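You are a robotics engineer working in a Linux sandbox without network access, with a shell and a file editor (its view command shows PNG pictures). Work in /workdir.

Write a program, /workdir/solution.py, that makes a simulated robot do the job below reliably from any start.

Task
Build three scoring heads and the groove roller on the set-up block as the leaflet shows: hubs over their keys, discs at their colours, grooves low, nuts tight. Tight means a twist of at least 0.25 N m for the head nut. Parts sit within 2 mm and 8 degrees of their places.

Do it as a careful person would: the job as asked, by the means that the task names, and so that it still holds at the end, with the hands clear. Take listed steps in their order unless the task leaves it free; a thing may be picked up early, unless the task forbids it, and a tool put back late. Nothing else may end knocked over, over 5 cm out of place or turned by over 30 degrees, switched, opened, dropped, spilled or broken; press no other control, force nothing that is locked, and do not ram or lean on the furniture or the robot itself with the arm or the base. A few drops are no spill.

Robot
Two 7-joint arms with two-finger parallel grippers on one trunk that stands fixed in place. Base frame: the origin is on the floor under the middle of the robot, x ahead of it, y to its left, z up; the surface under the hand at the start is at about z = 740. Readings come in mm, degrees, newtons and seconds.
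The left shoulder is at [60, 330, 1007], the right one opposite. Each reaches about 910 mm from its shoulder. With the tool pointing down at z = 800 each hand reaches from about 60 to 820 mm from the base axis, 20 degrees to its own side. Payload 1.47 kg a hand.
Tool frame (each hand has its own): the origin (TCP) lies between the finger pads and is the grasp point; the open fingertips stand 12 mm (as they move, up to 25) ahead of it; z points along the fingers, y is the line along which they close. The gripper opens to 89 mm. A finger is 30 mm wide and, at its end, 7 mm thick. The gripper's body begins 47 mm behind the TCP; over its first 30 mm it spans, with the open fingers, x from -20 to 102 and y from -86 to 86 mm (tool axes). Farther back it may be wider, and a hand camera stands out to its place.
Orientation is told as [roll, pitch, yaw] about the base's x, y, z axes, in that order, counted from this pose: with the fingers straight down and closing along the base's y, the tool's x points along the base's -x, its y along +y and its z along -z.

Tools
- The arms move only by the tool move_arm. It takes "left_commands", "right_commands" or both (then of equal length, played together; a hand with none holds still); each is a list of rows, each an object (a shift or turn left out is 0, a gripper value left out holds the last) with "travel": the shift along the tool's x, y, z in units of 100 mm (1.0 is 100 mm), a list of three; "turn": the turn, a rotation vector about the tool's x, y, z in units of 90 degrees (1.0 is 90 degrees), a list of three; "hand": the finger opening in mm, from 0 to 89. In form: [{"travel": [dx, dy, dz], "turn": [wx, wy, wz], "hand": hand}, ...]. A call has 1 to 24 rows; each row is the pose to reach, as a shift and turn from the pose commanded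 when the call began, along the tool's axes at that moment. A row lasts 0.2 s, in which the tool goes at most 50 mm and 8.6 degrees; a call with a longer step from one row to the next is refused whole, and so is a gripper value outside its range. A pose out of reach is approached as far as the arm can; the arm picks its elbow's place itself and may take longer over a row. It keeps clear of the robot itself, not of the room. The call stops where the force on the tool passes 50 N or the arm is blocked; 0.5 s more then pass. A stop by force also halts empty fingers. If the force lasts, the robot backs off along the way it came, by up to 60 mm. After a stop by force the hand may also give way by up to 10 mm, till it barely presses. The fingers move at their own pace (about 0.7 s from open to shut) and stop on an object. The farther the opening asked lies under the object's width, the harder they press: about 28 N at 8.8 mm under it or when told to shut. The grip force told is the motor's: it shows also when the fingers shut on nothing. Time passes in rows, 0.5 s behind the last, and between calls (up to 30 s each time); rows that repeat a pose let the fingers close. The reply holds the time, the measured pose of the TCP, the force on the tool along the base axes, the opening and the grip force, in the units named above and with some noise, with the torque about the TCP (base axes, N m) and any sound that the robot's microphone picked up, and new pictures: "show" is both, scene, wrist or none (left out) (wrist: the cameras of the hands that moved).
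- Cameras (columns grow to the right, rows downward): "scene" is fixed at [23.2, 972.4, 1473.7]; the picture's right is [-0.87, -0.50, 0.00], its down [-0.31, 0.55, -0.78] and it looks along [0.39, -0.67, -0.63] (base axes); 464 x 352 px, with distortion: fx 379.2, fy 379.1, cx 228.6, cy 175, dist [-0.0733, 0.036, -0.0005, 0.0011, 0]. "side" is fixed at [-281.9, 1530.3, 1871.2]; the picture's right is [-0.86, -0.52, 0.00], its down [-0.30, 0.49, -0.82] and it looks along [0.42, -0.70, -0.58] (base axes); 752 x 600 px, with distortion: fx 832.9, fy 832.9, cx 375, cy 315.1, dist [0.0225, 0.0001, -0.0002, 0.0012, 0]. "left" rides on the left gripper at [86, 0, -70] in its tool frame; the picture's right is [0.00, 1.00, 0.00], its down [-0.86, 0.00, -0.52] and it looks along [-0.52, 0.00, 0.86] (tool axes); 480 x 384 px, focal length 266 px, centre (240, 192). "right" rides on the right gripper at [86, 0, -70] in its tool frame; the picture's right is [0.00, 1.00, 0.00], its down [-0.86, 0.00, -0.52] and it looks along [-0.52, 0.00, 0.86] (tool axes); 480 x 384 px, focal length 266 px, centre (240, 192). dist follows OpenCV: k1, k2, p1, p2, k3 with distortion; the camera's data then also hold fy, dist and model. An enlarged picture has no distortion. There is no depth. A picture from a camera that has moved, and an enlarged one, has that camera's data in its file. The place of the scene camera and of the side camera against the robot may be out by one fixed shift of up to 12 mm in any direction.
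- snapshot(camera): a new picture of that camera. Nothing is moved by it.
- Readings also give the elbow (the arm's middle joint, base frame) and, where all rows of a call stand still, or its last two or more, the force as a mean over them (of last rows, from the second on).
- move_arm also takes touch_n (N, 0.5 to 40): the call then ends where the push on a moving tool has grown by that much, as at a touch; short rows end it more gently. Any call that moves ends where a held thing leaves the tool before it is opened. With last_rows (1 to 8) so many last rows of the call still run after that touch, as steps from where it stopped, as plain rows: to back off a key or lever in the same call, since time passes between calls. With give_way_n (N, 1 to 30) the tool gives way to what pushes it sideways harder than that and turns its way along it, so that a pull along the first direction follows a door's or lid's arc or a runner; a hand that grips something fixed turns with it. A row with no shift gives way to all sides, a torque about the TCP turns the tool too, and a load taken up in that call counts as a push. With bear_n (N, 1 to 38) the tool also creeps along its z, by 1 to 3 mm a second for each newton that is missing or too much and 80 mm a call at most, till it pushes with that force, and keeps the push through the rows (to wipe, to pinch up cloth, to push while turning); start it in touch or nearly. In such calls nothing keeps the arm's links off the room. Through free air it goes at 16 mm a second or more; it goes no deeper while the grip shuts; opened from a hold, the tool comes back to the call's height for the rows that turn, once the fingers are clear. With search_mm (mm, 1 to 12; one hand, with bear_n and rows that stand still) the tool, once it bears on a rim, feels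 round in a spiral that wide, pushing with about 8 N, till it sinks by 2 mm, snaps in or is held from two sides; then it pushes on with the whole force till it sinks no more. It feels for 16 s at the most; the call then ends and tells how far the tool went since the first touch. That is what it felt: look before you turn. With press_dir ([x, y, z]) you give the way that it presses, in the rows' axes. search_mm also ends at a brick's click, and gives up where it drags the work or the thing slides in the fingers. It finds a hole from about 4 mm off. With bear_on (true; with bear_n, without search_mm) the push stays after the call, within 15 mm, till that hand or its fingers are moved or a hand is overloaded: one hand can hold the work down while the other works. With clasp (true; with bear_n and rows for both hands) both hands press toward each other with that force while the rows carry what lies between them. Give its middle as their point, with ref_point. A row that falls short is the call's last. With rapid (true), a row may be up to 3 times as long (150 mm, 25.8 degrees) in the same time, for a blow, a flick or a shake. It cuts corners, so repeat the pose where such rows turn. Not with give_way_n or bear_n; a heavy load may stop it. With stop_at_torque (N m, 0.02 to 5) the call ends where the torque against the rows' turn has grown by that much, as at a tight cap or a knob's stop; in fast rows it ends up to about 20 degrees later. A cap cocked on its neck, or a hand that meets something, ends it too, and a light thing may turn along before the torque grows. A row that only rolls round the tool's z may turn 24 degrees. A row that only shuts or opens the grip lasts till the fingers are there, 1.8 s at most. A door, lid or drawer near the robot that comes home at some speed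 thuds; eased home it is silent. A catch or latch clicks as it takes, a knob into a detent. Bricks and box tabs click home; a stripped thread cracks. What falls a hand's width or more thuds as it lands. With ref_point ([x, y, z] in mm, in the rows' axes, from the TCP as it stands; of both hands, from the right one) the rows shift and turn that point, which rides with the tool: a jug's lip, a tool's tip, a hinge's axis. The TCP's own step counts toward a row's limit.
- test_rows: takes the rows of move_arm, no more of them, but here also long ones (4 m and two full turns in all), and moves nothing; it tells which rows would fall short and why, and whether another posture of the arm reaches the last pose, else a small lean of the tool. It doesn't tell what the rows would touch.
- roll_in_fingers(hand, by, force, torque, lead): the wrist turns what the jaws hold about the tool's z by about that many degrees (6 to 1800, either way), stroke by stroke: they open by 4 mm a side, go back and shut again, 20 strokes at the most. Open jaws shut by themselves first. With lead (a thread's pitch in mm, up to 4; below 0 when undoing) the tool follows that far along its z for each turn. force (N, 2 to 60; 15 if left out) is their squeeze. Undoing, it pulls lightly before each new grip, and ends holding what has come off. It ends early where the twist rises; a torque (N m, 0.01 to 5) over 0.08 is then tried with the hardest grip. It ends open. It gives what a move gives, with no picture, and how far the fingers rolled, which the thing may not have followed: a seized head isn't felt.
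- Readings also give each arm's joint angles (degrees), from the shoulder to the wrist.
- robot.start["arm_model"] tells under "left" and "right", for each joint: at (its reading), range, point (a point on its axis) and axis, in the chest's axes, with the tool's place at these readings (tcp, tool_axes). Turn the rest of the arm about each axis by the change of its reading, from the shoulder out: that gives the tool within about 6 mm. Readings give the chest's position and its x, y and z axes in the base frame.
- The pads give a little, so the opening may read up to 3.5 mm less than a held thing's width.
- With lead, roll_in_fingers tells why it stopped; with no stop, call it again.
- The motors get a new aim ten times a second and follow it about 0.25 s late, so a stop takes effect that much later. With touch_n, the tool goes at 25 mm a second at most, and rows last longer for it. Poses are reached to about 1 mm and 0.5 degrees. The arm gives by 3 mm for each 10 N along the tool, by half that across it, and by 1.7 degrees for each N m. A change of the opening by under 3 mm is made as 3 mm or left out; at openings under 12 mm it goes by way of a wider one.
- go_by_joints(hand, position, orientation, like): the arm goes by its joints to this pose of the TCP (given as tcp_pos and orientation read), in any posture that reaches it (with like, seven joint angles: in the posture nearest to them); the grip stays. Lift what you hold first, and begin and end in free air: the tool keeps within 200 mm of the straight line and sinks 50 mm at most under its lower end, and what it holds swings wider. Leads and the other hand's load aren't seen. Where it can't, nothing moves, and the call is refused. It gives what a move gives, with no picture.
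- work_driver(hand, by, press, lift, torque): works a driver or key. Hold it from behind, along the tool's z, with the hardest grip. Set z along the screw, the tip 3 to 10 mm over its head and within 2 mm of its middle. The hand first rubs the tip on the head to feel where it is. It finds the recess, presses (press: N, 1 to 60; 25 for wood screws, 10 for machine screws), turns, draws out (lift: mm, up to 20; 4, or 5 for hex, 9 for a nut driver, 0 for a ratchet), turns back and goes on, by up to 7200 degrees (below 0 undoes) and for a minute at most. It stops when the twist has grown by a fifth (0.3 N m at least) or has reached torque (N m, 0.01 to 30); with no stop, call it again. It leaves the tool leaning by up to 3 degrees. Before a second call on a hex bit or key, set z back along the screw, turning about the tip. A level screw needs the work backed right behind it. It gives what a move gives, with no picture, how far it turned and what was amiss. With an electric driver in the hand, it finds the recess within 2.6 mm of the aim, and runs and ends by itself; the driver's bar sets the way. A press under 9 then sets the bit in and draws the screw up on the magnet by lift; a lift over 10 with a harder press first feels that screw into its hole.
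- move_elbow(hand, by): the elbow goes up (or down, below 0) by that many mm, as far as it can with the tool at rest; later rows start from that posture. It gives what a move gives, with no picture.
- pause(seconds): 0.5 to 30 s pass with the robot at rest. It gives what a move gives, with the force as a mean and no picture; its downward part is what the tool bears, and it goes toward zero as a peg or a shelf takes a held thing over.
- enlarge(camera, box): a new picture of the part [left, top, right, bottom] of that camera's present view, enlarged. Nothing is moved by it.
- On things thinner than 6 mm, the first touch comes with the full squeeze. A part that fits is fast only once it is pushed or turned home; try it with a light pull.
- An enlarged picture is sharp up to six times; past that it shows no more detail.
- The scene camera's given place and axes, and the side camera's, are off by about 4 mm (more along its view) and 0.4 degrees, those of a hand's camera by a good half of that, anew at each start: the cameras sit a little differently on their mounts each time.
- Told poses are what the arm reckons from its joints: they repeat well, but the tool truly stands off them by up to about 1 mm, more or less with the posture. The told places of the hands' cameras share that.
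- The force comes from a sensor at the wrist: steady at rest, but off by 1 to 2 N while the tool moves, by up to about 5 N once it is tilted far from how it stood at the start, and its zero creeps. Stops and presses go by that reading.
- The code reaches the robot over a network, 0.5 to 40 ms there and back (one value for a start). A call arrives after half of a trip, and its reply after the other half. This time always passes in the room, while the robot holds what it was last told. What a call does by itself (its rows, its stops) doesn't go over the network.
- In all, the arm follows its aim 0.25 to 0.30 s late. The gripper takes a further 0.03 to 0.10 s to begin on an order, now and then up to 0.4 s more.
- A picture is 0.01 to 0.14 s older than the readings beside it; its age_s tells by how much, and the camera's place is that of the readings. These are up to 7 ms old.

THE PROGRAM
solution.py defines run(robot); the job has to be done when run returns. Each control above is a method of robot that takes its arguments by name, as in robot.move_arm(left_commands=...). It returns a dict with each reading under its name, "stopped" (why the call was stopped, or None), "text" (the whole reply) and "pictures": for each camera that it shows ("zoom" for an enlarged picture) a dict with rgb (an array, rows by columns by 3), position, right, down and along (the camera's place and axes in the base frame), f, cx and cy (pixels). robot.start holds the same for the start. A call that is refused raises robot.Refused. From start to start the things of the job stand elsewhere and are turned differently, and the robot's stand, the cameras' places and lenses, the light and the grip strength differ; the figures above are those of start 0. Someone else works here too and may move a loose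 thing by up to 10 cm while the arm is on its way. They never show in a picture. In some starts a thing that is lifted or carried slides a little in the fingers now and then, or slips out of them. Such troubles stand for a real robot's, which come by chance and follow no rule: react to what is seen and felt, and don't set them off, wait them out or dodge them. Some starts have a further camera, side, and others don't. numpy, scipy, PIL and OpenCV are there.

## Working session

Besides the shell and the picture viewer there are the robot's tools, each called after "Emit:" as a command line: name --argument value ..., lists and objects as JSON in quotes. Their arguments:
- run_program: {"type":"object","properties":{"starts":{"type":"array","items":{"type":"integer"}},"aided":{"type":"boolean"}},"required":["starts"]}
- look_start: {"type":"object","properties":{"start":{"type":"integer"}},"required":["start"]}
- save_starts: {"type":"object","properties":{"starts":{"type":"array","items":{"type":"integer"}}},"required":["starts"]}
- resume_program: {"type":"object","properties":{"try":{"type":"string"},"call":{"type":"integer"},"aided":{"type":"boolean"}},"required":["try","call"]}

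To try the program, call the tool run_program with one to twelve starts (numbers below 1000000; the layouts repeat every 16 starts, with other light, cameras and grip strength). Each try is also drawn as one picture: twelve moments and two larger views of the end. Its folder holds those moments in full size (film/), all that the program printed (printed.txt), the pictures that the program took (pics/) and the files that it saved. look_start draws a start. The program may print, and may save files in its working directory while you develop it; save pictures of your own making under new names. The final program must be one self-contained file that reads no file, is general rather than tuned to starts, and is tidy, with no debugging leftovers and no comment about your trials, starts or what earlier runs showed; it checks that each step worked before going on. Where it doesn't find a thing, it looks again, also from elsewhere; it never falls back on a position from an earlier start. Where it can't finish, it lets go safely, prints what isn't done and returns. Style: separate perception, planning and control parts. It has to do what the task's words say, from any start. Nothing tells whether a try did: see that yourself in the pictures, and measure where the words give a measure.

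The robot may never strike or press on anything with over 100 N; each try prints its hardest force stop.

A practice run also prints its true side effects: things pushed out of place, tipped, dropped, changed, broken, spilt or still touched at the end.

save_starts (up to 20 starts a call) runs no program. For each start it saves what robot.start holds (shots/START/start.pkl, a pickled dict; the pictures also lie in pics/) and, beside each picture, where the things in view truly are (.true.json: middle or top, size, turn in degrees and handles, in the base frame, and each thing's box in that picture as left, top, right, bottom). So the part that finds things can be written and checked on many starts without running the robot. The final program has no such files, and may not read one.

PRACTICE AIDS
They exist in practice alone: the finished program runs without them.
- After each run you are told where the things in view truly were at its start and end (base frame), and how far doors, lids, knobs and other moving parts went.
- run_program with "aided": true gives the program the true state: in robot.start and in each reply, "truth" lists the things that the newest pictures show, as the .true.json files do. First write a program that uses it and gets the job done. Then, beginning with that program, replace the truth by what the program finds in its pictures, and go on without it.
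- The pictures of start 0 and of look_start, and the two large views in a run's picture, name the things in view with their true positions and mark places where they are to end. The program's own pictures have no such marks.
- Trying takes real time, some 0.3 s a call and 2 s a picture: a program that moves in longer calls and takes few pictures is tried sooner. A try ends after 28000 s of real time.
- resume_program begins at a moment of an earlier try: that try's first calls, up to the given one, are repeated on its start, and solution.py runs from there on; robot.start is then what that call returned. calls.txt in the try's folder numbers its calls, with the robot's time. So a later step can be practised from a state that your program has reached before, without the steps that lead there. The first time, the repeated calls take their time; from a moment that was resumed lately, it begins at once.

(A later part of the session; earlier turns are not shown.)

```bash
cd /workdir && cat src/b_perception.py
```

```text
# ======================================================================================
# Perception
# ======================================================================================

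class Grid:
    """A level raster over the bench: rows run along x, columns along y."""

    def __init__(self, low, high, cell):
        self.low, self.cell = np.array(low, float), cell
        self.xy = np.stack(np.meshgrid(*(np.arange(a, b, cell) for a, b in zip(low, high)), indexing="ij"), -1)
        self.shape = self.xy.shape[:2]

    def at_height(self, z):
        return np.dstack([self.xy, np.full(self.shape, z)])

    def read(self, raster, places):
        index = np.round((np.asarray(places)[..., :2] - self.low) / self.cell).astype(int)
        index = np.clip(index, 0, np.array(self.shape) - 1)
        return raster[index[..., 0], index[..., 1]]


class View:
    """A picture with its camera, corrected by the camera's mounting error."""

    def __init__(self, picture, mount, fingers=()):
        self.rgb = picture["rgb"]
        self.focal = picture["f"]
        self.centre = np.array([picture["cx"], picture["cy"]]) - 0.5
        told = Rotation.from_matrix(np.stack([picture["right"], picture["down"], picture["along"]], 1))
        self.origin = picture["position"] + told.apply(mount[:3])
        self.axes = (told * Rotation.from_rotvec(mount[3:], degrees=True)).as_matrix()
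        self._smoothed = {}
        self.clear = np.ones(self.rgb.shape[:2], np.uint8)
        self.clear[:3] = self.clear[-3:] = self.clear[:, :3] = self.clear[:, -3:] = 0
        for corners in fingers:
            cv2.fillConvexPoly(self.clear, cv2.convexHull(self.project(corners).astype(np.int32)), 0)

    def project(self, points):
        local = (points - self.origin) @ self.axes
        return self.centre + self.focal * local[..., :2] / np.maximum(local[..., 2:], 1)

    def along_sight(self, point, z):
        """The place at height z that shows where the point does."""
        return self.origin + (point - self.origin) * (z - self.origin[2]) / (point[2] - self.origin[2])

    def pixel_size(self, point):
        return np.linalg.norm(point - self.origin) / self.focal

    def smoothed(self, sigma):
        """The blurred picture, with its dark tones spread."""
        if sigma not in self._smoothed:
            self._smoothed[sigma] = cv2.GaussianBlur(16 * np.sqrt(self.rgb.astype(np.float32)), (0, 0), sigma)
        return self._smoothed[sigma]

    def sample(self, image, points, interpolation=cv2.INTER_LINEAR):
        """The image's values where a list or raster of points shows."""
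        pixels = self.project(points).astype(np.float32)
        if pixels.ndim == 2:
            return cv2.remap(image, pixels[None], None, interpolation)[0]
        return cv2.remap(image, pixels, None, interpolation)

    def colours(self, points):
        return self.sample(self.rgb, points).astype(np.float32)

    def sees(self, points):
        return self.sample(self.clear, points, cv2.INTER_NEAREST) > 0


@dataclass
class Fit:
    """A shape laid over a picture: its top's middle, its axis, and the share of its edges found."""

    top: np.ndarray
    axis: np.ndarray
    quality: float

    @property
    def lean(self):
        return np.degrees(np.arccos(np.clip(self.axis[2], -1, 1)))


def hidden(shape, points, eye):
    """Which points the shape itself hides from the eye, both given in the shape's frame."""
    steps = np.r_[-1 if shape.matt else 0.25, 0.5, 1, np.arange(1.5, 90, 1.5)]
    rays = points[:, None] + unit(eye - points)[:, None] * steps[:, None]
    radius, height = np.hypot(rays[..., 0], rays[..., 1]), rays[..., 2]
    inside = [(height > low) & (height < high) & (radius > inner + 0.05) & (radius < outer - 0.05)
              for low, high, inner, outer in shape.solids]
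    return np.any(inside, axis=(0, 2))


def outline(shape, view, top, axis, count=90):
    """Points on the shape's visible edges (from its top), their tangents and their weights."""
    frame = frame_about(axis)
    angles = np.linspace(0, 360, count, endpoint=False)
    points = np.concatenate([radius * heading(angles) + height * UP for radius, height, _ in shape.edges])
    tangents = np.tile(heading(angles + 90), (len(shape.edges), 1))
    weights = np.repeat([weight for _, _, weight in shape.edges], count)
    shown = ~hidden(shape, points, (view.origin - top) @ frame) & view.sees(top + points @ frame.T)
    return points[shown] @ frame.T, tangents[shown] @ frame.T, weights[shown]


def nearest_edges(view, points, tangents, reach):
    """Looks across each outline point for an edge: its pixel, its normal and its strength."""
    pixels = view.project(points)
    along = unit(view.project(points + 0.1 * tangents) - pixels)
    normals = along[:, ::-1] * [1, -1]
    steps = np.arange(-reach - 1.5, reach + 1.6, 0.5)
    lines = [(pixels + shift * along)[:, None] + normals[:, None] * steps[:, None] for shift in (-3, -1, 1, 3)]
    profile = np.mean([cv2.remap(view.smoothed(1.2), line.astype(np.float32), None, cv2.INTER_LINEAR,
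                                 borderMode=cv2.BORDER_REPLICATE) for line in lines], axis=0)
    slope = np.linalg.norm(profile[:, 4:] - profile[:, :-4], axis=2) / 2
    before, here, after, steps = slope[:, :-2], slope[:, 1:-1], slope[:, 2:], steps[3:-3]
    merit = ((here >= after) & (here > before)) * here / (here + 4) * np.exp(-0.5 * (steps / reach) ** 2)
    best = np.arange(len(points)), merit.argmax(1)
    before, here, after = before[best], here[best], after[best]
    offset = steps[best[1]] + 0.5 * np.clip(0.5 * (before - after) / np.minimum(before - 2 * here + after, -1e-6), -1, 1)
    return pixels + normals * offset[:, None], normals, (merit[best] > 0) * here ** 2 / (here ** 2 + 4)


def slide_onto_edges(shape, view, top, axis, span):
    """Shifts the shape across its axis, by up to span, to where its outline meets most edges."""
    points, tangents, weights = outline(shape, view, top, axis, 48)
    if len(points) < 10:
        return top
    along = unit(view.project(top + points + 0.1 * tangents) - view.project(top + points))[..., None]
    while span > 0.7:
        step = span / 8
        sigma = round(max(1.2, 0.7 * step / view.pixel_size(top)), 1)
        offsets = np.linspace(-span, span, 17)
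        shifts = np.stack(np.meshgrid(offsets, offsets), -1).reshape(-1, 2) @ frame_about(axis).T[:2]
        du, dv = (view.sample(cv2.Sobel(view.smoothed(sigma), cv2.CV_32F, *order) * sigma / 8,
                              top + points + shifts[:, None]) for order in ((1, 0), (0, 1)))
        across = np.linalg.norm(du * along[:, 1] - dv * along[:, 0], axis=2)
        lengthwise = np.linalg.norm(du * along[:, 0] + dv * along[:, 1], axis=2)
        edge = np.maximum(across - lengthwise, 0)
        top = top + shifts[((edge / (edge + 5)) @ weights).argmax()]
        span = 1.5 * step
    return top


def fit_shape(shape, view, top, axis=UP, span=6, freedom=3):
    """Fits a shape near the given place. Freedom 2 shifts it across its axis, 3 also along it, 5 also tilts it."""
    top = slide_onto_edges(shape, view, np.array(top, float), axis, span)
    pixel = view.pixel_size(top)
    for reach in (1.2, 0.9, 0.6, 0.4, 0.4, 0.4):
        reach = max(reach, 2 * pixel)
        points, tangents, weights = outline(shape, view, top, axis)
        if len(points) < 30:
            return Fit(top, axis, 0.0)
        found, normals, strength = nearest_edges(view, top + points, tangents, reach / pixel)
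        frame = frame_about(axis).T
        motions = [*frame, np.cross(frame[0], points) / 25, np.cross(frame[1], points) / 25][:freedom]
        start, *moved = (((view.project(top + points + 0.01 * motion) - found) * normals).sum(1) * pixel
                         for motion in [0, *motions])
        jacobian = (np.array(moved) - start).T / 0.01
        change = np.zeros(5)
        for _ in range(8):
            miss = start + jacobian @ change[:freedom]
            trusted = jacobian.T * weights * strength / (1 + (4 * miss / reach) ** 2)
            change[:freedom] = np.linalg.solve(trusted @ jacobian + 1e-3 * np.eye(freedom), -trusted @ start)
        top = top + change[:3] @ frame
        axis = Rotation.from_rotvec(change[3:] @ frame[:2] / 25).apply(axis)
    return Fit(top, axis, float(np.average(strength * (np.abs(miss) < max(0.2, pixel)), weights=weights)))


def colourfulness(rgb):
    """How yellow, red and blue the colours are, each from 0 to 1."""
    red, green, blue = np.moveaxis(rgb, -1, 0)
    leads = {"yellow": np.minimum(red, 1.15 * green) - blue - 2 * np.abs(red - 1.15 * green),
             "red": red - np.maximum(green, blue) - 2 * np.maximum(green - blue, 0),
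             "blue": blue - np.maximum(red, green) + 0.5 * np.minimum(green - red, blue - green)}
    return {name: np.clip(lead / (rgb.max(-1) + 20), 0, 1) for name, lead in leads.items()}


def peaks(score, grid, count, spacing):
    """The highest local maxima of a raster, as (value, place)."""
    size = int(spacing / grid.cell) | 1
    tops = (score >= cv2.dilate(score, np.ones((size, size), np.uint8))) & (score > 0)
    values, places = score[tops], grid.xy[tops]
    return [(values[i], places[i]) for i in np.argsort(-values)[:count]]


def find_labels(view):
    """Finds the row of three coloured labels on the block: (score, {colour: place}), best first."""
    grid = Grid((250, -600), (1000, 800), 2)
    plane = grid.at_height(NOMINAL_BENCH_Z + BLOCK_HEIGHT)
    bars = {}
    for name, amount in colourfulness(view.colours(plane)).items():
        mean = cv2.blur(amount, (25, 5))
        beside = np.max([np.roll(mean, shift, 0) for shift in (-9, 9, -18, -27)], axis=0)
        bars[name] = peaks(mean - 2 * beside, grid, 6, 50)
    rows = []
    for trio in itertools.product(*bars.values()):
        places = np.array(sorted((place for _, place in trio), key=lambda place: place[1]))
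        steps = np.diff(places, axis=0)
        if np.abs(np.linalg.norm(steps, axis=1) - PEG_SPACING).max() < 14 and abs(steps[0, 0] - steps[1, 0]) < 10:
            rows.append((min(value for value, _ in trio), {name: place for name, (_, place) in zip(bars, trio)}))
    return sorted(rows, key=lambda row: -row[0])


def circle_scores(shape, view, grid, top_z):
    """For each cell, how well the picture's edges match the upright shape standing there."""
    total = np.zeros(grid.shape, np.float32)
    for radius, height, weight in shape.edges:
        plane = grid.at_height(top_z + height)
        image = cv2.GaussianBlur(view.sample(view.smoothed(0.6), plane), (0, 0), 0.7)
        dx, dy = (cv2.Sobel(image, cv2.CV_32F, *order) / 8 for order in ((0, 1), (1, 0)))
        scale = view.sees(plane) / ((dx * dx + dy * dy).sum(2) + 30)
        half = int(radius / grid.cell) + 3
        x, y = np.mgrid[-half:half + 1, -half:half + 1] * grid.cell
        ring = np.exp(-0.5 * ((np.hypot(x, y) - radius) / grid.cell) ** 2)
        ring, angle = ring / ring.sum(), 2 * np.arctan2(y, x)
        total += weight * (cv2.filter2D(((dx * dx - dy * dy).sum(2) * scale).astype(np.float32), -1, ring * np.cos(angle))
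                           + cv2.filter2D((2 * (dx * dy).sum(2) * scale).astype(np.float32), -1, ring * np.sin(angle)))
    return total / sum(weight for _, _, weight in shape.edges)


def likely_places(view, grid, bench_z, kinds):
    """Where a wide picture may show upright parts of these kinds: their tops, likeliest first."""
    found = []
    for shape, top_z in {(kind.shape, kind.laid_out_top(bench_z)) for kind in kinds}:
        found += [(score, np.r_[place, top_z]) for score, place in peaks(circle_scores(shape, view, grid, top_z), grid, 14, 30)]
    return [top for score, top in sorted(found, key=lambda item: -item[0]) if score > 0.36]


def face_colour(view, top):
    """The colour of the disc whose middle this is, or None if there is no disc."""
    face = top + 26 * heading(np.arange(0, 360, 10))
    amounts = {name: np.percentile(amount, 30) for name, amount in colourfulness(view.colours(face)).items()}
    name = max(amounts, key=amounts.get)
    return name if amounts[name] > 0.12 else None


def identify(view, place, supports):
    """Which upright part an enlarged picture shows near a place: (kind, fit), or None."""
    colour = face_colour(view, view.along_sight(place, max(supports)))
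    best = None
    for kind in KINDS.values():
        if kind.colour == colour:
            tops = np.array(supports) + kind.shape.height
            fit = fit_shape(kind.shape, view, view.along_sight(place, tops.max() if kind.raised else tops.min()), span=12)
            if fit.quality > (best[1].quality if best else 0.52) and np.abs(tops - fit.top[2]).min() < 9:
                best = kind, fit
    return best


def keyway_direction(view, fit):
    """The way a hub's keyway points, from the notch in its rim and the black mark on its flange.

    Returns the direction as a vector, and how clearly it beats any other.
    """
    frame = frame_about(fit.axis)
    directions = heading(np.arange(360))
    darkness = np.zeros(360)
    for radii, height, half_width, weight in (((13.5, 14.1, 14.7), 0, 15, 1), ((20, 22, 24), -18, 5, 1.5)):
        points = np.concatenate([radius * directions + height * UP for radius in radii])
        shown = ~hidden(HUB, points, (view.origin - fit.top) @ frame) & view.sees(fit.top + points @ frame.T)
        brightness = np.log(view.colours(fit.top + points @ frame.T).sum(1) + 30).reshape(len(radii), 360)
        shown = minimum_filter1d(shown.reshape(len(radii), 360), 2 * half_width + 11, mode="wrap")
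        inside = uniform_filter1d(brightness, 2 * half_width + 1, mode="wrap")
        beside = [np.roll(uniform_filter1d(brightness, 5, mode="wrap"), side * (half_width + 3), 1) for side in (-1, 1)]
        darkness += weight * ((np.minimum(*beside) - inside) * shown).mean(0)
    best = darkness.argmax()
    offsets = wrap(np.arange(360) - best)
    crest = np.maximum(darkness - 0.6 * darkness[best], 1e-9) * (np.abs(offsets) < 12)
    return frame @ heading(best + np.average(offsets, weights=crest)), darkness[best] - darkness[np.abs(offsets) > 25].max()


def solve_mount(sightings):
    """Finds a hand camera's mounting error from fits made with its told place.

    Each sighting is (name of a fixed thing, view, fitted place). Returns the error (a shift
    and a turn in the camera's axes), the things' places and the worst disagreement.
    """
    names = list(dict.fromkeys(name for name, _, _ in sightings))

    def corrected(mount):
        turn = Rotation.from_rotvec(mount[3:], degrees=True)
        return np.array([view.origin + view.axes @ (mount[:3] + turn.apply((top - view.origin) @ view.axes))
                         for _, view, top in sightings])

    def misses(unknowns):
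        miss = corrected(unknowns[:6]) - unknowns[6:].reshape(-1, 3)[[names.index(name) for name, _, _ in sightings]]
        rays = unit(np.array([top - view.origin for _, view, top in sightings]))
        return miss - 0.7 * rays * (miss * rays).sum(1, keepdims=True)

    first = {name: top for name, _, top in sightings}
    expected = np.repeat([2.5, 0.25], 3)
    solution = least_squares(lambda unknowns: np.r_[misses(unknowns).ravel() / 0.25, unknowns[:6] / expected],
                             np.r_[np.zeros(6), np.ravel([first[name] for name in names])], loss="soft_l1").x
    return solution[:6], dict(zip(names, solution[6:].reshape(-1, 3))), np.linalg.norm(misses(solution), axis=1)


def tint(rgb):
    """Colour without brightness."""
    logs = np.log(rgb + 8)
    return logs - logs.mean(-1, keepdims=True)


def bare_bench(view, grid, bench_z, bench_colour):
    """The cells where the picture shows the bench's own top."""
    plane = grid.at_height(bench_z)
    rgb = view.sample(cv2.GaussianBlur(view.rgb, (0, 0), 1), plane).astype(np.float32)
    alike = np.linalg.norm(tint(rgb) - tint(bench_colour), axis=-1) < 0.45 * np.linalg.norm(tint(bench_colour))
    return view.sees(plane) & alike & (rgb.sum(-1) > 0.5 * bench_colour.sum())
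```

```bash
cd /workdir && cat src/c_planning.py src/d_control.py
```

```text
# ======================================================================================
# Planning
# ======================================================================================

@dataclass(eq=False)
class Part:
    """A loose part as last seen."""

    kind: Kind
    top: np.ndarray
    keyway: float = None    # of a hub: the direction in which its keyway points


@dataclass(eq=False)
class Peg:
    """A peg of the block with the parts fitted on it so far."""

    name: str
    top: np.ndarray
    length: float
    fitted: list = field(default_factory=list)

    def entry_z(self):
        """The height at which the next part meets the peg, or the hub or sleeve that sits on it."""
        return self.fitted[0].top[2] if self.fitted else self.top[2]

    def seat(self, shape):
        """Where the top of the next part comes to lie."""
        below = self.fitted[0].kind.shape.shoulder if self.fitted else 0
        below += sum(part.kind.shape.height for part in self.fitted[1:])
        return self.top + (below + shape.height - self.length) * UP


class Bench:
    """What is known of the workplace, and how high it is built up at each spot."""

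    MARGIN = 6
    CLUTTER_HEIGHT = 25
    LEAFLET_SLOPE = 2.5
    LEAFLET_HEIGHT = 280

    def __init__(self):
        self.grid = Grid((100, -900), (1200, 1000), 3)
        self.z = NOMINAL_BENCH_Z
        self.middle = None      # the middle one of the short pegs
        self.front = 180.0      # the direction in which the block's labels and keys face
        self.pegs = {}
        self.parts = []
        self.bare = np.zeros(self.grid.shape, bool)

    def beside_block(self, behind, left, height=0):
        """A place counted from the foot of the middle peg."""
        return np.r_[self.middle[:2], self.z + height] - behind * heading(self.front) - left * heading(self.front + 90)

    def block_offsets(self, places):
        """How far places are behind and left of the middle peg."""
        offsets = np.asarray(places)[..., :2] - self.middle[:2]
        return -offsets @ heading(self.front)[:2], -offsets @ heading(self.front + 90)[:2]

    def on_block(self, places, margin=0):
        behind, left = self.block_offsets(places)
        return (np.abs(behind - 41) < 93 + margin) & (np.abs(left) < 135 + margin)

    def leaflets(self):
        """The cells beyond the block where no bench shows: leaflets on their stands, and the wall."""
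        covered = ~self.bare & (self.block_offsets(self.grid.xy)[0] > 131)
        return cv2.morphologyEx(covered.astype(np.uint8), cv2.MORPH_OPEN, np.ones((31, 31), np.uint8)) > 0

    def standing(self, without=()):
        """The top and radius of each peg and part, but for the pegs and parts given."""
        pegs = [peg for peg in self.pegs.values() if peg not in without]
        parts = [part for part in self.parts if part not in without] + [part for peg in pegs for part in peg.fitted]
        return [(peg.top, PEG.radius) for peg in pegs] + [(part.top, part.kind.shape.radius) for part in parts]

    def free_spots(self, room):
        """The cells with this much bare bench all around."""
        free = self.bare & ~self.on_block(self.grid.xy)
        for top, radius in self.standing():
            free &= apart(self.grid.xy, top) > radius + 10
        free = cv2.medianBlur(free.astype(np.uint8), 3)
        return self.grid.xy[cv2.distanceTransform(free, cv2.DIST_L2, 5) * self.grid.cell > room]

    def heights(self, without=(), clutter=True):
        """The height map, with a margin around everything."""
        if self.middle is None:
            return np.full(self.grid.shape, self.z + 100, np.float32)
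        depth = np.cumsum(self.leaflets(), axis=0) * self.grid.cell
        heights = self.z + np.minimum(self.LEAFLET_SLOPE * depth, self.LEAFLET_HEIGHT)
        if clutter:
            heights = np.maximum(heights, self.z + self.CLUTTER_HEIGHT * ~self.bare)
        heights[self.on_block(self.grid.xy)] = self.z + BLOCK_HEIGHT
        for top, radius in self.standing(without):
            under = apart(self.grid.xy, top) < radius
            heights[under] = np.maximum(heights[under], top[2])
        size = 2 * int(self.MARGIN / self.grid.cell) + 1
        return cv2.dilate(heights.astype(np.float32), cv2.getStructuringElement(cv2.MORPH_ELLIPSE, (size, size)))


class ArmModel:
    """The kinematics of one arm, with its elbow straight up."""

    WRIST_TO_TCP = 247

    def __init__(self, start, side):
        model = start["arm_model"][side]
        chest, axes = np.array(start["chest position"]), np.array(start["chest axes"])
        self.sign = 1 if side == "left" else -1
        self.known_joints = np.array(model["at"])
        self.points = chest + np.array(model["point"]) @ axes
        self.axes = unit(np.array(model["axis"]) @ axes)
        self.tcp = chest + np.array(model["tcp"]) @ axes
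        self.tool = (np.array(model["tool_axes"]) @ axes).T
        self.shoulder = self.points[0]

    def bearing(self, place):
        return direction_of(np.asarray(place)[..., :2] - self.shoulder[:2])

    def middle_yaw(self, place):
        """The yaw at which the wrist joint stands in the middle of its range."""
        return self.bearing(place) + 180 * self.sign

    def forward(self, joints):
        """For rows of joint angles: the TCP, the tool's axes, and each joint's point and axis."""
        turn, shift = np.tile(np.eye(3), (len(joints), 1, 1)), np.zeros((len(joints), 3))
        points, axes = [], []
        for point, axis, angle in zip(self.points, self.axes, np.radians(joints - self.known_joints).T):
            points.append(turn @ point + shift)
            axes.append(turn @ axis)
            turn = turn @ Rotation.from_rotvec(angle[:, None] * axis).as_matrix()
            shift = points[-1] - turn @ point
        return turn @ self.tcp + shift, turn @ self.tool, np.stack(points, 1), np.stack(axes, 1)

    def solve(self, poses):
        """The joint angles for rows of poses, and by how much each pose is missed."""
        goal = tool_axes(poses)
        wrist = poses[:, :3] - self.WRIST_TO_TCP * goal[:, :, 2]
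        joints = np.tile([0, 30, 0, 100, 0, 50, 0.0], (len(poses), 1))
        joints[:, 0] = -self.sign * self.bearing(wrist)
        joints[:, 6] = self.sign * (poses[:, 5] - self.middle_yaw(wrist))
        for _ in range(18):
            tcp, tool, points, axes = self.forward(joints)
            twist = Rotation.from_matrix(goal @ tool.transpose(0, 2, 1)).as_rotvec()
            miss = np.hstack([poses[:, :3] - tcp, 300 * twist])
            jacobian = np.concatenate([np.cross(axes, tcp[:, None] - points), 300 * axes], 2)
            jacobian[:, 2] = 0
            normal = jacobian @ jacobian.transpose(0, 2, 1) + 30 * np.eye(7)
            step = np.linalg.solve(normal, jacobian @ miss[..., None])[..., 0]
            joints += np.degrees(step * np.minimum(1, 0.3 / (np.abs(step).max(1, keepdims=True) + 1e-9)))
            joints[:, 3] = np.clip(joints[:, 3], 30, 178)
        return joints, np.linalg.norm(miss, axis=1)

    def strain(self, poses, limit=1.0):
        """How near each pose takes the arm to its limits: 0 at ease, infinite past them."""
        joints, miss = self.solve(poses.reshape(-1, 6))
        nearness = np.stack([(50 - joints[:, 3]) / 17, (joints[:, 3] - 135) / 20, (30 - joints[:, 5]) / 20,
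                             (joints[:, 5] - 95) / 10, (np.abs(joints[:, 6]) - 155) / 14])
        strain = (np.maximum(nearness, 0) ** 2).sum(0)
        return np.where((miss < 1) & (nearness.max(0) < limit), strain, np.inf).reshape(poses.shape[:-1])


def box_points(xs, ys, zs):
    return np.stack(np.meshgrid(xs, ys, zs), -1).reshape(-1, 3)


def gripper_points(opening):
    """Points on the outside of the gripper, in the tool frame."""
    tips, roots = np.moveaxis(finger_corners(opening), 1, 0)
    fingers = np.linspace(tips, roots, 6).reshape(-1, 3)
    knuckles = box_points([-20, 0, 20], np.linspace(-1, 1, 9) * (42 + opening / 2), [-47, -77])
    camera = box_points(np.linspace(40, 102, 4), np.linspace(-45, 45, 5), [-47, -90])
    wrist = np.concatenate([55 * heading(np.arange(0, 360, 30)) + z * UP for z in (-110, -180, -250)])
    return np.concatenate([fingers, fingers * [0, 1, 1], knuckles, camera, wrist])


def placed(poses, points):
    """Where points of the tool frame are at each pose: [..., point, xyz]."""
    return poses[..., None, :3] + points @ np.swapaxes(tool_axes(poses.reshape(-1, 6)), 1, 2).reshape(*poses.shape[:-1], 3, 3)


def headroom(grid, heights, poses, points):
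    """For each pose, the least height of the points over the height map."""
    places = placed(poses, points)
    return (places[..., 2] - grid.read(heights, places)).min(-1)


def pose_with(point_in_tool, place, angles):
    """The poses with these [roll, pitch, yaw] that put a point of the tool frame at a place."""
    poses = np.concatenate([np.zeros(angles.shape), angles], -1).astype(float)
    axes = tool_axes(poses.reshape(-1, 6)).reshape(*poses.shape[:-1], 3, 3)
    poses[..., :3] = place - (axes @ np.asarray(point_in_tool)[..., None])[..., 0]
    return poses


def raised(poses, by):
    return poses + np.r_[0, 0, by, 0, 0, 0]


def angle_choices(arm, place, pitches):
    """The [roll, pitch, yaw] to choose from at a place: [pitch, yaw, angle]."""
    return np.stack(np.broadcast_arrays(0.0, np.array(pitches)[:, None], yaw_choices(arm, place)), -1)


@dataclass
class Hold:
    """How a part lies in a hand: its top, axis and keyway in the tool frame."""

    part: Part
    top: np.ndarray
    axis: np.ndarray
    keyway: np.ndarray = None

    def poses(self, top, yaws):
        """The poses with these yaws that hold the part upright with its top at a place."""
        x, y, z = FINGERS_DOWN @ self.axis
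        angles = np.broadcast_arrays(np.degrees(np.arctan2(y, z)), -np.degrees(np.arcsin(x)), yaws)
        return pose_with(self.top, top, np.stack(angles, -1))

    def keyway_at_yaw_zero(self):
        return direction_of(tool_axes(self.poses(self.part.top, 0.0)) @ self.keyway)

    def points(self):
        """Points on the part's underside, in the tool frame."""
        shape = self.part.kind.shape
        rim = heading(np.arange(0, 360, 30)) @ frame_about(self.axis).T
        return self.top - shape.height * self.axis + np.concatenate([rim * shape.radius, rim * shape.radius / 2])


def intended_hold(part, pitch):
    """The hold with the tool pitched so far; the further it is, the nearer the pads' lower corners are to the axis."""
    shape = part.kind.shape
    axis = tool_axes([0, 0, 0, 0, pitch, 0]).T @ UP
    crossing = np.clip(-0.35 * pitch, -11, 11)
    corner_drop = (PAD_HALF_WIDTH - abs(crossing)) * abs(axis[0])
    return Hold(part, [crossing, 0, tip_reach(shape.grip_width)] + (shape.grip_depth - corner_drop) * axis, axis)


def stance_costs(arm, bench, heights, hold, top, yaws, lift):
    """What it costs to stand the held part at a place with each yaw, coming down from so far above."""
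    poses = hold.poses(top, yaws)
    points = gripper_points(hold.part.kind.shape.approach_opening)
    room = headroom(bench.grid, heights, poses, points[points[:, 2] < -10])
    tips = placed(poses, points[points[:, 2] >= -10])
    cost = arm.strain(np.stack([poses, raised(poses, lift)])).max(0) + np.maximum(15 - room, 0) / 5
    if top[2] - hold.part.kind.shape.height < bench.z + 3:
        cost += 6 * (~bench.grid.read(bench.bare, tips)).mean(-1)
    under_tips = bench.grid.read(heights, tips)
    return np.where((room > 0) & ((tips[..., 2] > under_tips) | (under_tips <= bench.z)).all(-1), cost, np.inf)


def yaw_choices(arm, place):
    return arm.middle_yaw(place) + np.arange(-175, 176, 5)


@dataclass
class Carry:
    """A way to take a part from where it is to a goal."""

    cost: float
    hold: Hold
    pick_yaw: float
    goal: np.ndarray
    goal_yaw: float


def plan_carry(arm, bench, part, goals, pitches, peg=None):
    """The best way to take the part to one of the goals (tops, the preferred ones first), or None."""
    heights = bench.heights((part, peg), clutter=False)
    shape, pick_yaws = part.kind.shape, yaw_choices(arm, part.top)
    holds = [intended_hold(part, pitch) for pitch in pitches]
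    picks = [stance_costs(arm, bench, heights, hold, part.top, pick_yaws, 60) + abs(pitch) / 8
             for hold, pitch in zip(holds, pitches)]
    best = None
    for hold, pick in sorted(zip(holds, picks), key=lambda choice: choice[1].min()):
        for rank, goal in enumerate(goals):
            if pick.min() + rank / 4 >= (best.cost if best else np.inf):
                break
            goal_yaws = yaw_choices(arm, goal)
            lift = peg.entry_z() + shape.height + 10 - goal[2] if peg else 40
            turns = goal_yaws - pick_yaws[:, None]
            cost = pick[:, None] + stance_costs(arm, bench, heights, hold, goal, goal_yaws, lift) + np.abs(turns) / 90 + rank / 4
            if peg and shape is HUB:
                cost[np.abs(wrap(part.keyway + turns - bench.front)) > 2.51] = np.inf
            if peg:
                wanted = arm.bearing(goal) + (115 if shape is NUT else 25)
                cost += np.abs(goal_yaws - wanted) / (5 if shape is NUT else 60)
            i, j = np.unravel_index(cost.argmin(), cost.shape)
            if cost[i, j] < (best.cost if best else np.inf):
                best = Carry(cost[i, j], hold, pick_yaws[i], goal, goal_yaws[j])
    return best


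def plan_set_down_spots(bench, part, towards, arm):
    """Free places on the bench, within easy reach of an arm, on the part's way towards a place: its tops there."""
    spots = bench.free_spots(part.kind.shape.radius + 22)
    spots = spots[(np.abs(apart(spots, arm.shoulder) - 490) < 180) & (bench.block_offsets(spots)[0] < 110)]
    chosen = []
    for spot in spots[np.argsort(apart(spots, part.top) + apart(spots, towards))]:
        if len(chosen) < 12 and all(apart(spot, other) > 45 for other in chosen):
            chosen.append(np.r_[spot, bench.z + part.kind.shape.height])
    return chosen


def plan_view(arm, bench, place, distance, yaw, slant=28):
    """A pose from which the hand camera sees a place, with about this yaw.

    The slant is the angle between the line of sight and the fingers.
    """
    sight = CAMERA_PLACE + distance * np.array([-np.sin(np.radians(slant)), 0, np.cos(np.radians(slant))])
    poses = pose_with(sight, place, angle_choices(arm, place, [-30, -20, -10, 0, 15]))
    cost = arm.strain(poses) + np.abs(poses[..., 4]) / 15 + np.abs(poses[..., 5] - yaw) / 30
    cost[headroom(bench.grid, bench.heights(), poses, gripper_points(FULL_OPENING)) < 15] = np.inf
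    if np.isinf(cost.min()):
        raise Setback("no pose to look from")
    return poses.reshape(-1, 6)[cost.argmin()]


def between(start, goal, step=45.0, turn=8.0):
    """Evenly spaced poses that lead from start to goal."""
    change = goal - start
    count = max(np.linalg.norm(change[:3]) / step, np.linalg.norm(change[3:]) / turn, 1)
    return start + change * np.linspace(0, 1, int(np.ceil(count)) + 1)[1:, None]


def plan_route(arm, bench, start, goal, points, without=(), clearance=15):
    """Corner poses from start to goal: up, across no higher than needed, and down."""
    heights = bench.heights(without)
    middle = (start + goal) / 2
    inward = np.r_[-heading(arm.bearing(middle)), 0, 0, 0]
    sideways = np.r_[heading(arm.bearing(middle) + 90), 0, 0, 0]
    detours = [[middle + back * inward + side * sideways] for back in (0, 80, 180, -80) for side in (0, -100, 100)]
    for back, level in itertools.product((80, 180), (1, 0)):
        drawn_back = [end + back * np.r_[-heading(arm.bearing(end)), 0, 0, 0] for end in (start, goal)]
        detours.append([pose * [1, 1, 1, 1, level, 1] for pose in drawn_back])
    routes = []
    for detour in detours:
        corners = np.array([start, *detour, goal])
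        path = np.concatenate([between(a, b, 10, 4) for a, b in zip(corners, corners[1:])])
        floor = (path[:, 2] - headroom(bench.grid, heights, path, points)).max() + clearance
        corners[:, 2] = np.maximum(corners[:, 2], floor)
        corners = np.array([start, *corners, goal])
        effort = np.linalg.norm(np.diff(corners[:, :3], axis=0) * [1, 1, 3], axis=1).sum()
        routes.append((effort + 20 * len(detour), corners))
    for _, corners in sorted(routes, key=lambda route: route[0]):
        path = np.concatenate([between(a, b) for a, b in zip(corners, corners[1:])])
        within_reach = np.isfinite(arm.strain(path, limit=1.4))
        if within_reach[within_reach.argmax():].all():
            return corners[1:]
    raise Setback("no way there")


# ======================================================================================
# Control
# ======================================================================================

class Hand:
    """One arm with its gripper and camera."""

    ROWS_PER_CALL = 20

    def __init__(self, robot, side):
        self.robot, self.side = robot, side
        self.arm = ArmModel(robot.start, side)
        self.mount = np.zeros(6)
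        self.reply = robot.start
        self.calibrated = False
        self.bench_colour = None
        self.hold = None

    def reading(self, name):
        return np.array(self.reply[f"{self.side}_{name}"], float)

    @property
    def pose(self):
        pose = np.r_[self.reading("tcp_pos"), self.reading("orientation")]
        rough_yaw = self.arm.middle_yaw(pose) + self.arm.sign * self.reading("joint angles")[6]
        pose[5] = rough_yaw + wrap(pose[5] - rough_yaw)
        return pose

    @property
    def opening(self):
        return float(self.reading("opening"))

    def play(self, poses, opening=None, **options):
        """Runs through the poses; returns why it was stopped, or None."""
        origin = self.pose
        for first in range(0, len(poses), self.ROWS_PER_CALL):
            batch, axes = poses[first:first + self.ROWS_PER_CALL], tool_axes(origin)
            shifts = (batch[:, :3] - origin[:3]) @ axes / 100
            turns = Rotation.from_matrix(axes.T @ tool_axes(batch)).as_rotvec(degrees=True) / 90
            rows = [{"travel": shift, "turn": turn} for shift, turn in zip(shifts.tolist(), turns.tolist())]
            if opening is not None:
                rows[0]["hand"] = float(np.clip(opening, 0, FULL_OPENING))
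            self.reply = self.robot.move_arm(**{f"{self.side}_commands": rows}, **options)
            if self.reply["stopped"]:
                return self.reply["stopped"]
            origin = batch[-1]
        return None

    def shift(self, change, step=20.0, **options):
        """Moves straight by a change of pose; returns why it was stopped, or None."""
        return self.play(between(self.pose, self.pose + change, step), **options)

    def move(self, corners, step=45.0, opening=None):
        """Moves through free air by way of the corner poses and makes sure of arriving."""
        corners = np.vstack([self.pose, corners])
        poses = np.concatenate([between(a, b, step) for a, b in zip(corners, corners[1:])])
        stopped = self.play(np.vstack([poses, poses[-1]]), opening)
        miss = self.pose - corners[-1]
        if stopped or np.linalg.norm(miss[:3]) > 12 or np.abs(miss[3:]).max() > 4:
            raise Setback(f"the {self.side} hand did not arrive ({stopped or 'out of reach'})")

    def settle(self, pose, within=0.35):
        """Comes to a nearby pose as exactly as the arm can."""
        for _ in range(4):
            miss = np.abs(self.pose - pose)
            if np.hypot(*miss[:2]) < within and miss[2] < 2 * within and miss[3:].max() < 2 * within:
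                break
            self.move(pose, step=10)

    def lower(self, by, step, force):
        """Goes straight down until the tool meets this force; returns how far short it stopped."""
        goal = self.pose[2] - by
        self.shift(np.r_[0, 0, -by, 0, 0, 0], step, touch_n=force)
        return self.pose[2] - goal

    def raise_elbow(self):
        if abs(self.reading("joint angles")[2]) > 30:
            self.reply = self.robot.move_elbow(hand=self.side, by=300)

    def set_opening(self, opening):
        self.play(np.tile(self.pose, (3, 1)), opening)

    def view(self, picture, calibrated=True):
        fingers = placed(self.pose, finger_corners(self.opening).reshape(-1, 3)).reshape(2, -1, 3)
        return View(picture, self.mount * calibrated, fingers)

    def look(self):
        return self.view(self.robot.snapshot(camera=self.side)["pictures"][self.side])

    def look_at(self, place, radius, calibrated=True):
        """An enlarged picture of the surroundings of a place."""
        sight = (place - self.pose[:3]) @ tool_axes(self.pose) - CAMERA_PLACE
        right, down, depth = CAMERA_AXES @ sight
        picture = self.robot.start["pictures"][self.side]
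        size = np.array(picture["rgb"].shape[1::-1])
        half = size / size[1] * np.clip(picture["f"] * radius / depth, size[1] / 12, size[1] / 2)
        middle = np.clip(size / 2 + picture["f"] * np.array([right, down]) / depth, half, size - half)
        box = [int(round(edge)) for edge in (*(middle - half), *(middle + half))]
        return self.view(self.robot.enlarge(camera=self.side, box=box)["pictures"]["zoom"], calibrated)
```

```bash
cd /workdir && cat src/e_job.py
```

```text
class Explorer:
    """Moves the hands about to learn where the block and the parts are."""

    def __init__(self, robot):
        self.robot = robot
        self.left, self.right = Hand(robot, "left"), Hand(robot, "right")
        self.bench = Bench()

    def park(self, hand):
        """Takes a hand out to its own side, clear of the work."""
        outward = 40 * hand.arm.sign
        pose = np.r_[hand.arm.shoulder[:2] + 360 * heading(outward)[:2], self.bench.z + 220, 0, 0, outward + 45 * hand.arm.sign]
        if apart(hand.pose, pose) > 20:
            hand.move(plan_route(hand.arm, self.bench, hand.pose, pose, gripper_points(FULL_OPENING)))

    def travel(self, hand, goal, opening=None, without=()):
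        """Takes a hand, with what it holds, over everything to a pose."""
        other = self.right if hand is self.left else self.left
        if hand.arm.sign * (goal[1] - other.pose[1]) < 420:
            self.park(other)
        if hand.hold is None:
            hand.raise_elbow()
        points = gripper_points(max(hand.opening, opening or 0))
        if hand.hold:
            points = np.vstack([points, hand.hold.points()])
        route = plan_route(hand.arm, self.bench, hand.pose, goal, points, without, 8 if hand.hold else 20)
        hand.move(route, step=30 if hand.hold else 45, opening=opening)

    def stand_to_see(self, hand, place, distance, yaw=0, slant=28):
        self.travel(hand, plan_view(hand.arm, self.bench, place, distance, yaw, slant), FULL_OPENING)

    def label_views(self):
        for hand in (self.left, self.right):
            yield hand.view(self.robot.start["pictures"][hand.side])
        for x, y in itertools.product((500, 620, 400), (200, 0, 400)):
            self.stand_to_see(self.left, np.array([x, y, self.bench.z]), 380)
            yield self.left.look()

    def find_block(self):
        """Finds the block by its labels, then measures its pegs."""
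        for view in self.label_views():
            for score, labels in find_labels(view)[:1]:
                if score > 0.03:
                    self.sketch_block(labels)
                    try:
                        return self.measure_pegs()
                    except Setback:
                        self.bench = Bench()
        raise Setback("the set-up block was not found")

    def sketch_block(self, labels):
        bench = self.bench
        right_label, middle_label, left_label = sorted(labels.values(), key=lambda place: place[1])
        bench.front = direction_of(left_label - right_label) + 90
        bench.middle = np.mean([right_label, middle_label, left_label], 0) - LABEL_TO_PEG * heading(bench.front)[:2]
        places = {colour: (0, PEG_SPACING * np.round(bench.block_offsets(place)[1] / PEG_SPACING), SHORT_PEG)
                  for colour, place in labels.items()}
        for name, (behind, left, length) in {**places, "tall": (*TALL_PEG_PLACE, TALL_PEG)}.items():
            bench.pegs[name] = Peg(name, bench.beside_block(behind, left, BLOCK_HEIGHT + length), length)
        self.stand_to_see(self.left, bench.beside_block(-40, 0), 330)
        self.map_bench(self.left)

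    def calibrate(self, hand, things, stances):
        """Looks at things that stand still from several sides, to learn how the camera sits on the hand.

        Things are {name: (shape, rough top)}, stances are (name, distance, yaw). Returns the things' tops.
        """
        sightings, tops = [], {name: top for name, (_, top) in things.items()}
        for name, distance, yaw in stances:
            shape = things[name][0]
            self.stand_to_see(hand, tops[name], distance, yaw, slant=33)
            view = hand.look_at(tops[name], shape.radius + 16, calibrated=False)
            fit = fit_shape(shape, view, tops[name], span=12)
            if fit.quality > 0.5 and np.linalg.norm(fit.top - tops[name]) < 18:
                sightings.append((name, view, fit.top))
        while len(sightings) >= 0.7 * len(stances) and {name for name, _, _ in sightings} == set(things):
            mount, tops, misses = solve_mount(sightings)
            if misses.max() < 0.9:
                hand.mount, hand.calibrated = mount, True
                return tops
            del sightings[misses.argmax()]
        raise Setback(f"the pictures of the {hand.side} hand do not agree")

    def measure_pegs(self):
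        bench = self.bench
        left, middle, right = sorted(COLOURS, key=lambda colour: -bench.pegs[colour].top[1])
        stances = [(left, 170, 20), (middle, 170, 20), (right, 170, 20), ("tall", 150, 10), ("tall", 180, 60),
                   (right, 170, 95), (left, 170, 105), (middle, 170, 100), (middle, 170, 190), (middle, 170, 280),
                   (middle, 280, 200), (middle, 280, 20)]
        tops = self.calibrate(self.left, {name: (PEG, peg.top) for name, peg in bench.pegs.items()}, stances)
        if max(abs(apart(tops[end], tops[middle]) - PEG_SPACING) for end in (left, right)) > 6:
            raise Setback("these are not the block's pegs")
        for name, peg in bench.pegs.items():
            peg.top = tops[name]
        bench.middle, bench.front = tops[middle], direction_of(tops[left] - tops[right]) + 90
        bench.z = np.mean([peg.top[2] - peg.length for peg in bench.pegs.values()]) - BLOCK_HEIGHT

    def calibrate_right(self):
        hand = self.right
        for part in sorted((part for part in self.bench.parts if part.kind.shape in (NUT, HUB)),
                           key=lambda part: apart(part.top, hand.arm.shoulder) + 150 * (part.kind.shape is HUB))[:3]:
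            stances = [("part", distance, hand.arm.middle_yaw(part.top) + turn)
                       for distance, turn in ((190, 150), (190, 60), (190, -30), (190, -120), (280, 0), (280, 150))]
            try:
                part.top = self.calibrate(hand, {"part": (part.kind.shape, part.top)}, stances)["part"]
                return
            except Setback:
                continue

    def map_bench(self, hand):
        """Takes a wide picture and notes where it shows bare bench."""
        bench, view = self.bench, hand.look()
        if hand.bench_colour is None:
            behind, left = bench.block_offsets(bench.grid.xy)
            strip = bench.grid.at_height(bench.z)[(np.abs(behind + 125) < 60) & (np.abs(left + 135) < 265)]
            hand.bench_colour = np.median(view.colours(strip[view.sees(strip)]), axis=0)
        bench.bare |= bare_bench(view, bench.grid, bench.z, hand.bench_colour)
        return view

    def missing(self):
        """The kinds of which not all parts are accounted for."""
        known = self.bench.parts + [part for peg in self.bench.pegs.values() for part in peg.fitted]
        return [kind for kind in KINDS.values() if sum(part.kind is kind for part in known) < kind.count]

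    def look_for_parts(self, hand):
        """Notes the parts, not known yet, that a hand sees from where it is."""
        bench, view = self.bench, self.map_bench(hand)
        grid = Grid(view.origin[:2] - 420, view.origin[:2] + 480, 1.5)
        leaflets, tried = bench.leaflets(), []
        for place in likely_places(view, grid, bench.z, self.missing()):
            behind, left = bench.block_offsets(place)
            taken = [top for top, _ in bench.standing()] + tried
            if (behind < -215 or abs(left) > 620 or bench.grid.read(leaflets, place) or len(tried) > 8 or not self.missing()
                    or any(apart(view.along_sight(place, top[2]), top) < 28 for top in taken)):
                continue
            close = hand.look_at(place - 8 * UP, 52)
            kind, fit = identify(close, place, bench.z + np.array([0, BOSS_HEIGHT])) or (None, None)
            if kind in self.missing() and all(apart(fit.top, top) > 30 for top, _ in bench.standing()):
                bench.parts.append(Part(kind, fit.top))
                self.note(bench.parts[-1], close, fit)
            else:
                tried.append(place)

    def note(self, part, view, fit):
        """Takes over what an enlarged picture shows of a part."""
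        tops = self.bench.z + part.kind.shape.height + np.array([0, BOSS_HEIGHT])
        top_z = tops[np.abs(tops - fit.top[2]).argmin()]
        near = abs(top_z - fit.top[2]) < 0.02 * np.linalg.norm(fit.top - view.origin)
        part.top = view.along_sight(fit.top, top_z) if near else fit.top
        if part.kind.shape is HUB:
            keyway, clearness = keyway_direction(view, fit)
            if clearness > 0.4 or part.keyway is None:
                part.keyway = direction_of(keyway)

    def survey(self):
        for hand, behind, left in ((self.left, -40, 0), (self.left, -40, 310), (self.left, 70, 310),
                                   (self.right, -40, -260), (self.right, -40, -430), (self.right, 170, -370)):
            self.stand_to_see(hand, self.bench.beside_block(behind, left), 330)
            self.look_for_parts(hand)

    def search(self, kind, near):
        """Looks for a part of a kind, first around a place and then all over the bench."""
        bench = self.bench
        spots = [bench.beside_block(behind, left) for behind in (-110, 20, 150) for left in (-450, -280, -100, 100, 300)]
        spots = [bench.beside_block(270, -350), *spots]
        spots = [np.r_[near[:2], bench.z], *sorted(spots, key=lambda spot: apart(spot, near))]
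        for yaw_from_middle, spot in itertools.product((150, 90), spots):
            hand = self.left if apart(spot, self.left.arm.shoulder) < apart(spot, self.right.arm.shoulder) + 120 else self.right
            try:
                self.stand_to_see(hand, spot, 290, hand.arm.middle_yaw(spot) - hand.arm.sign * yaw_from_middle, slant=22)
            except Setback:
                continue
            self.look_for_parts(hand)
            if any(part.kind is kind for part in bench.parts):
                return
        raise Setback(f"no {kind.name} was found")


class Fitter(Explorer):
    """Carries the parts to their pegs and fits them."""

    ATTEMPTS = 6

    def sight(self, hand, shape, top, axis=UP, span=8, freedom=3):
        view = hand.look_at(top - axis * shape.height / 3, max(shape.radius, shape.height / 1.6) + span + 4)
        return view, fit_shape(shape, view, top, axis, span, freedom)

    def check_place(self, hand, part, span):
        """Makes sure that a part is where it was seen, and measures it anew."""
        view, fit = self.sight(hand, part.kind.shape, part.top, span=span)
        if fit.quality < 0.45 or abs(fit.top[2] - part.top[2]) > 8 or face_colour(view, fit.top) != part.kind.colour:
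            self.bench.parts.remove(part)
            raise Setback(f"the {part.kind.name} is no longer where it was")
        self.note(part, view, fit)

    def pick(self, hand, carry):
        part = carry.hold.part
        shape = part.kind.shape
        hover = shape.grip_depth + 22
        self.travel(hand, raised(carry.hold.poses(part.top, carry.pick_yaw), hover), shape.approach_opening)
        self.check_place(hand, part, 12)
        hand.settle(raised(carry.hold.poses(part.top, carry.pick_yaw), hover - 12), within=0.7)
        if hand.lower(hand.pose[2] - carry.hold.poses(part.top, carry.pick_yaw)[2], 3, 5) > 2.5:
            raise Setback(f"the fingers met something beside the {part.kind.name}")
        self.check_place(hand, part, 4)
        axes = tool_axes(hand.pose)
        top = (part.top - hand.pose[:3]) @ axes
        if np.abs(top - carry.hold.top).max() > 5:
            raise Setback(f"the {part.kind.name} is not between the fingers")
        hand.set_opening(shape.grip_width - 10)
        hand.hold = Hold(part, top * [1, 0, 1], UP @ axes, None if part.keyway is None else heading(part.keyway) @ axes)
        self.bench.parts.remove(part)
        hand.lower(-12, 4, 20)
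        self.check_grip(hand)

    def check_grip(self, hand):
        part = hand.hold.part
        part.top = placed(hand.pose, hand.hold.top[None])[0]
        if not -4 < hand.opening - part.kind.shape.grip_width < 2:
            raise Setback(f"the {part.kind.name} is not in the {hand.side} hand")

    def measure_hold(self, hand):
        """Looks how the part really lies between the fingers."""
        self.check_grip(hand)
        hold, pose = hand.hold, hand.pose
        shape, axes = hold.part.kind.shape, tool_axes(pose)
        view, fit = self.sight(hand, shape, hold.part.top, axes @ hold.axis, span=6, freedom=5)
        if fit.axis @ axes @ hold.axis > np.cos(np.radians(2)) and shape is not SLEEVE:
            fit = fit_shape(shape, view, fit.top, axes @ hold.axis, span=0)
        if fit.quality < 0.35:
            raise Setback(f"the {hold.part.kind.name} cannot be made out in the hand")
        hold.top, hold.axis = (fit.top - pose[:3]) @ axes, fit.axis @ axes
        if shape is HUB:
            keyway, clearness = keyway_direction(view, fit)
            if clearness > 0.4 and keyway @ axes @ hold.keyway > np.cos(np.radians(25)):
                hold.keyway = keyway @ axes

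    def let_go(self, hand):
        shape = hand.hold.part.kind.shape
        hand.set_opening(shape.grip_width + 14)
        hand.hold = None
        hand.move(raised(hand.pose, shape.grip_depth + 22), step=15)

    def set_down(self, hand, top, yaw):
        """Stands the held part on the bench."""
        hold = hand.hold
        self.travel(hand, raised(hold.poses(top, yaw), 10))
        self.measure_hold(hand)
        hand.settle(raised(hold.poses(top, yaw), 6), within=1)
        hand.lower(11, 1.5, 4)
        self.check_grip(hand)
        if hold.keyway is not None:
            hold.part.keyway = direction_of(tool_axes(hand.pose) @ hold.keyway)
        self.bench.parts.append(hold.part)
        self.let_go(hand)
        self.check_place(hand, hold.part, 6)

    def hand_over(self, part, peg):
        """The right hand brings a part to where the left one reaches it."""
        if not self.right.calibrated:
            self.calibrate_right()
        spots = plan_set_down_spots(self.bench, part, peg.top, self.left.arm)
        carry = plan_carry(self.right.arm, self.bench, part, spots, (0, -8, -15, 10, 20, 30, 38, 45))
        if carry is None:
            raise Setback(f"the {part.kind.name} is out of reach")
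        self.pick(self.right, carry)
        self.set_down(self.right, carry.goal, carry.goal_yaw)

    def pose_over_peg(self, hold, peg, yaw, gap, offset=(0, 0)):
        if hold.keyway is not None:
            yaw += wrap(self.bench.front - hold.keyway_at_yaw_zero() - yaw)
        return hold.poses(np.r_[peg.top[:2] + offset, peg.entry_z() + hold.part.kind.shape.height + gap], yaw)

    def slide_on(self, hand, peg, yaw):
        """Lowers the held part over the peg until it rests, or as far as the fingers can take it."""
        hold = hand.hold
        shape = hold.part.kind.shape
        self.travel(hand, self.pose_over_peg(hold, peg, yaw, 9))
        end_z = peg.seat(shape)[2]
        if shape is NUT:
            end_z = peg.entry_z() + shape.height - 3
        elif peg.fitted and peg.fitted[-1].kind.shape.radius > shape.grip_width / 2:
            end_z += max(shape.grip_depth - shape.height, 0)
        for offset in ((0, 0), (0, 0), (1, 0), (-1, 0), (0, 1), (0, -1)):
            self.measure_hold(hand)
            hand.settle(self.pose_over_peg(hold, peg, yaw, 2, offset))
            for force in (5, 10):
                hand.lower(placed(hand.pose, hold.top[None])[0, 2] - end_z + 2, 1.5, force)
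                self.check_grip(hand)
                if hold.part.top[2] < end_z + 1.5:
                    return
            hand.move(raised(hand.pose, peg.entry_z() + shape.height + 6 - hold.part.top[2]), step=4)
        raise Setback(f"the {hold.part.kind.name} does not go on the {peg.name} peg")

    def tighten(self, hand, peg):
        for _ in range(3):
            hand.reply = self.robot.roll_in_fingers(hand=hand.side, by=1800, force=15, torque=0.35, lead=1.5)
            if hand.reply["stopped"]:
                return

    def is_seated(self, hand, kind, peg):
        seat = peg.seat(kind.shape)
        _, fit = self.sight(hand, kind.shape, seat, span=3)
        return fit.quality > 0.4 and apart(fit.top, seat) < 2 and abs(fit.top[2] - seat[2]) < 2

    def fit_once(self, kind, peg):
        bench, hand = self.bench, self.left
        part = min((part for part in bench.parts if part.kind is kind), key=lambda part: apart(part.top, hand.arm.shoulder))
        pitches = (0,) if kind.shape is NUT else (0, -8, -15, 10)
        carry = plan_carry(hand.arm, bench, part, [peg.seat(kind.shape)], pitches, peg)
        if carry is None:
            self.hand_over(part, peg)
            carry = plan_carry(hand.arm, bench, part, [peg.seat(kind.shape)], pitches, peg)
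        if carry is None:
            raise Setback(f"the {kind.name} cannot be gripped where it is")
        self.pick(hand, carry)
        self.slide_on(hand, peg, carry.goal_yaw)
        if kind.shape is NUT:
            self.tighten(hand, peg)
        self.let_go(hand)
        self.is_seated(hand, kind, peg)
        peg.fitted.append(Part(kind, peg.seat(kind.shape)))

    def fit(self, kind, peg):
        for _ in range(self.ATTEMPTS):
            try:
                if not any(part.kind is kind for part in self.bench.parts):
                    self.search(kind, peg.top)
                return self.fit_once(kind, peg)
            except Setback as setback:
                print(f"{kind.name} for the {peg.name} peg: {setback}")
                if self.left.hold or self.right.hold:
                    raise
                for hand in (self.left, self.right):
                    hand.move(raised(hand.pose, max(self.bench.z + 120 - hand.pose[2], 0)))
        raise Setback(f"the {kind.name} could not be fitted")


def leaflet_steps():
    """(kind, peg) in the leaflet's order."""
    layers = ("hub", "washer", "{} disc", "washer", "nut")
    heads = [(layer.format(colour), colour) for layer in layers for colour in COLOURS]
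    return heads + [(name, "tall") for name in ("sleeve", "roller", "collar")]


def run(robot):
    fitter, steps = Fitter(robot), leaflet_steps()
    try:
        fitter.find_block()
        fitter.survey()
        while steps:
            name, peg = steps[0]
            fitter.fit(KINDS[name], fitter.bench.pegs[peg])
            steps.pop(0)
    except (Setback, robot.Refused) as problem:
        print(f"Stopped: {problem}. Not done:", ", ".join(f"{name} on the {peg} peg" for name, peg in steps))
    for hand in (fitter.left, fitter.right):
        fitter.park(hand)
```

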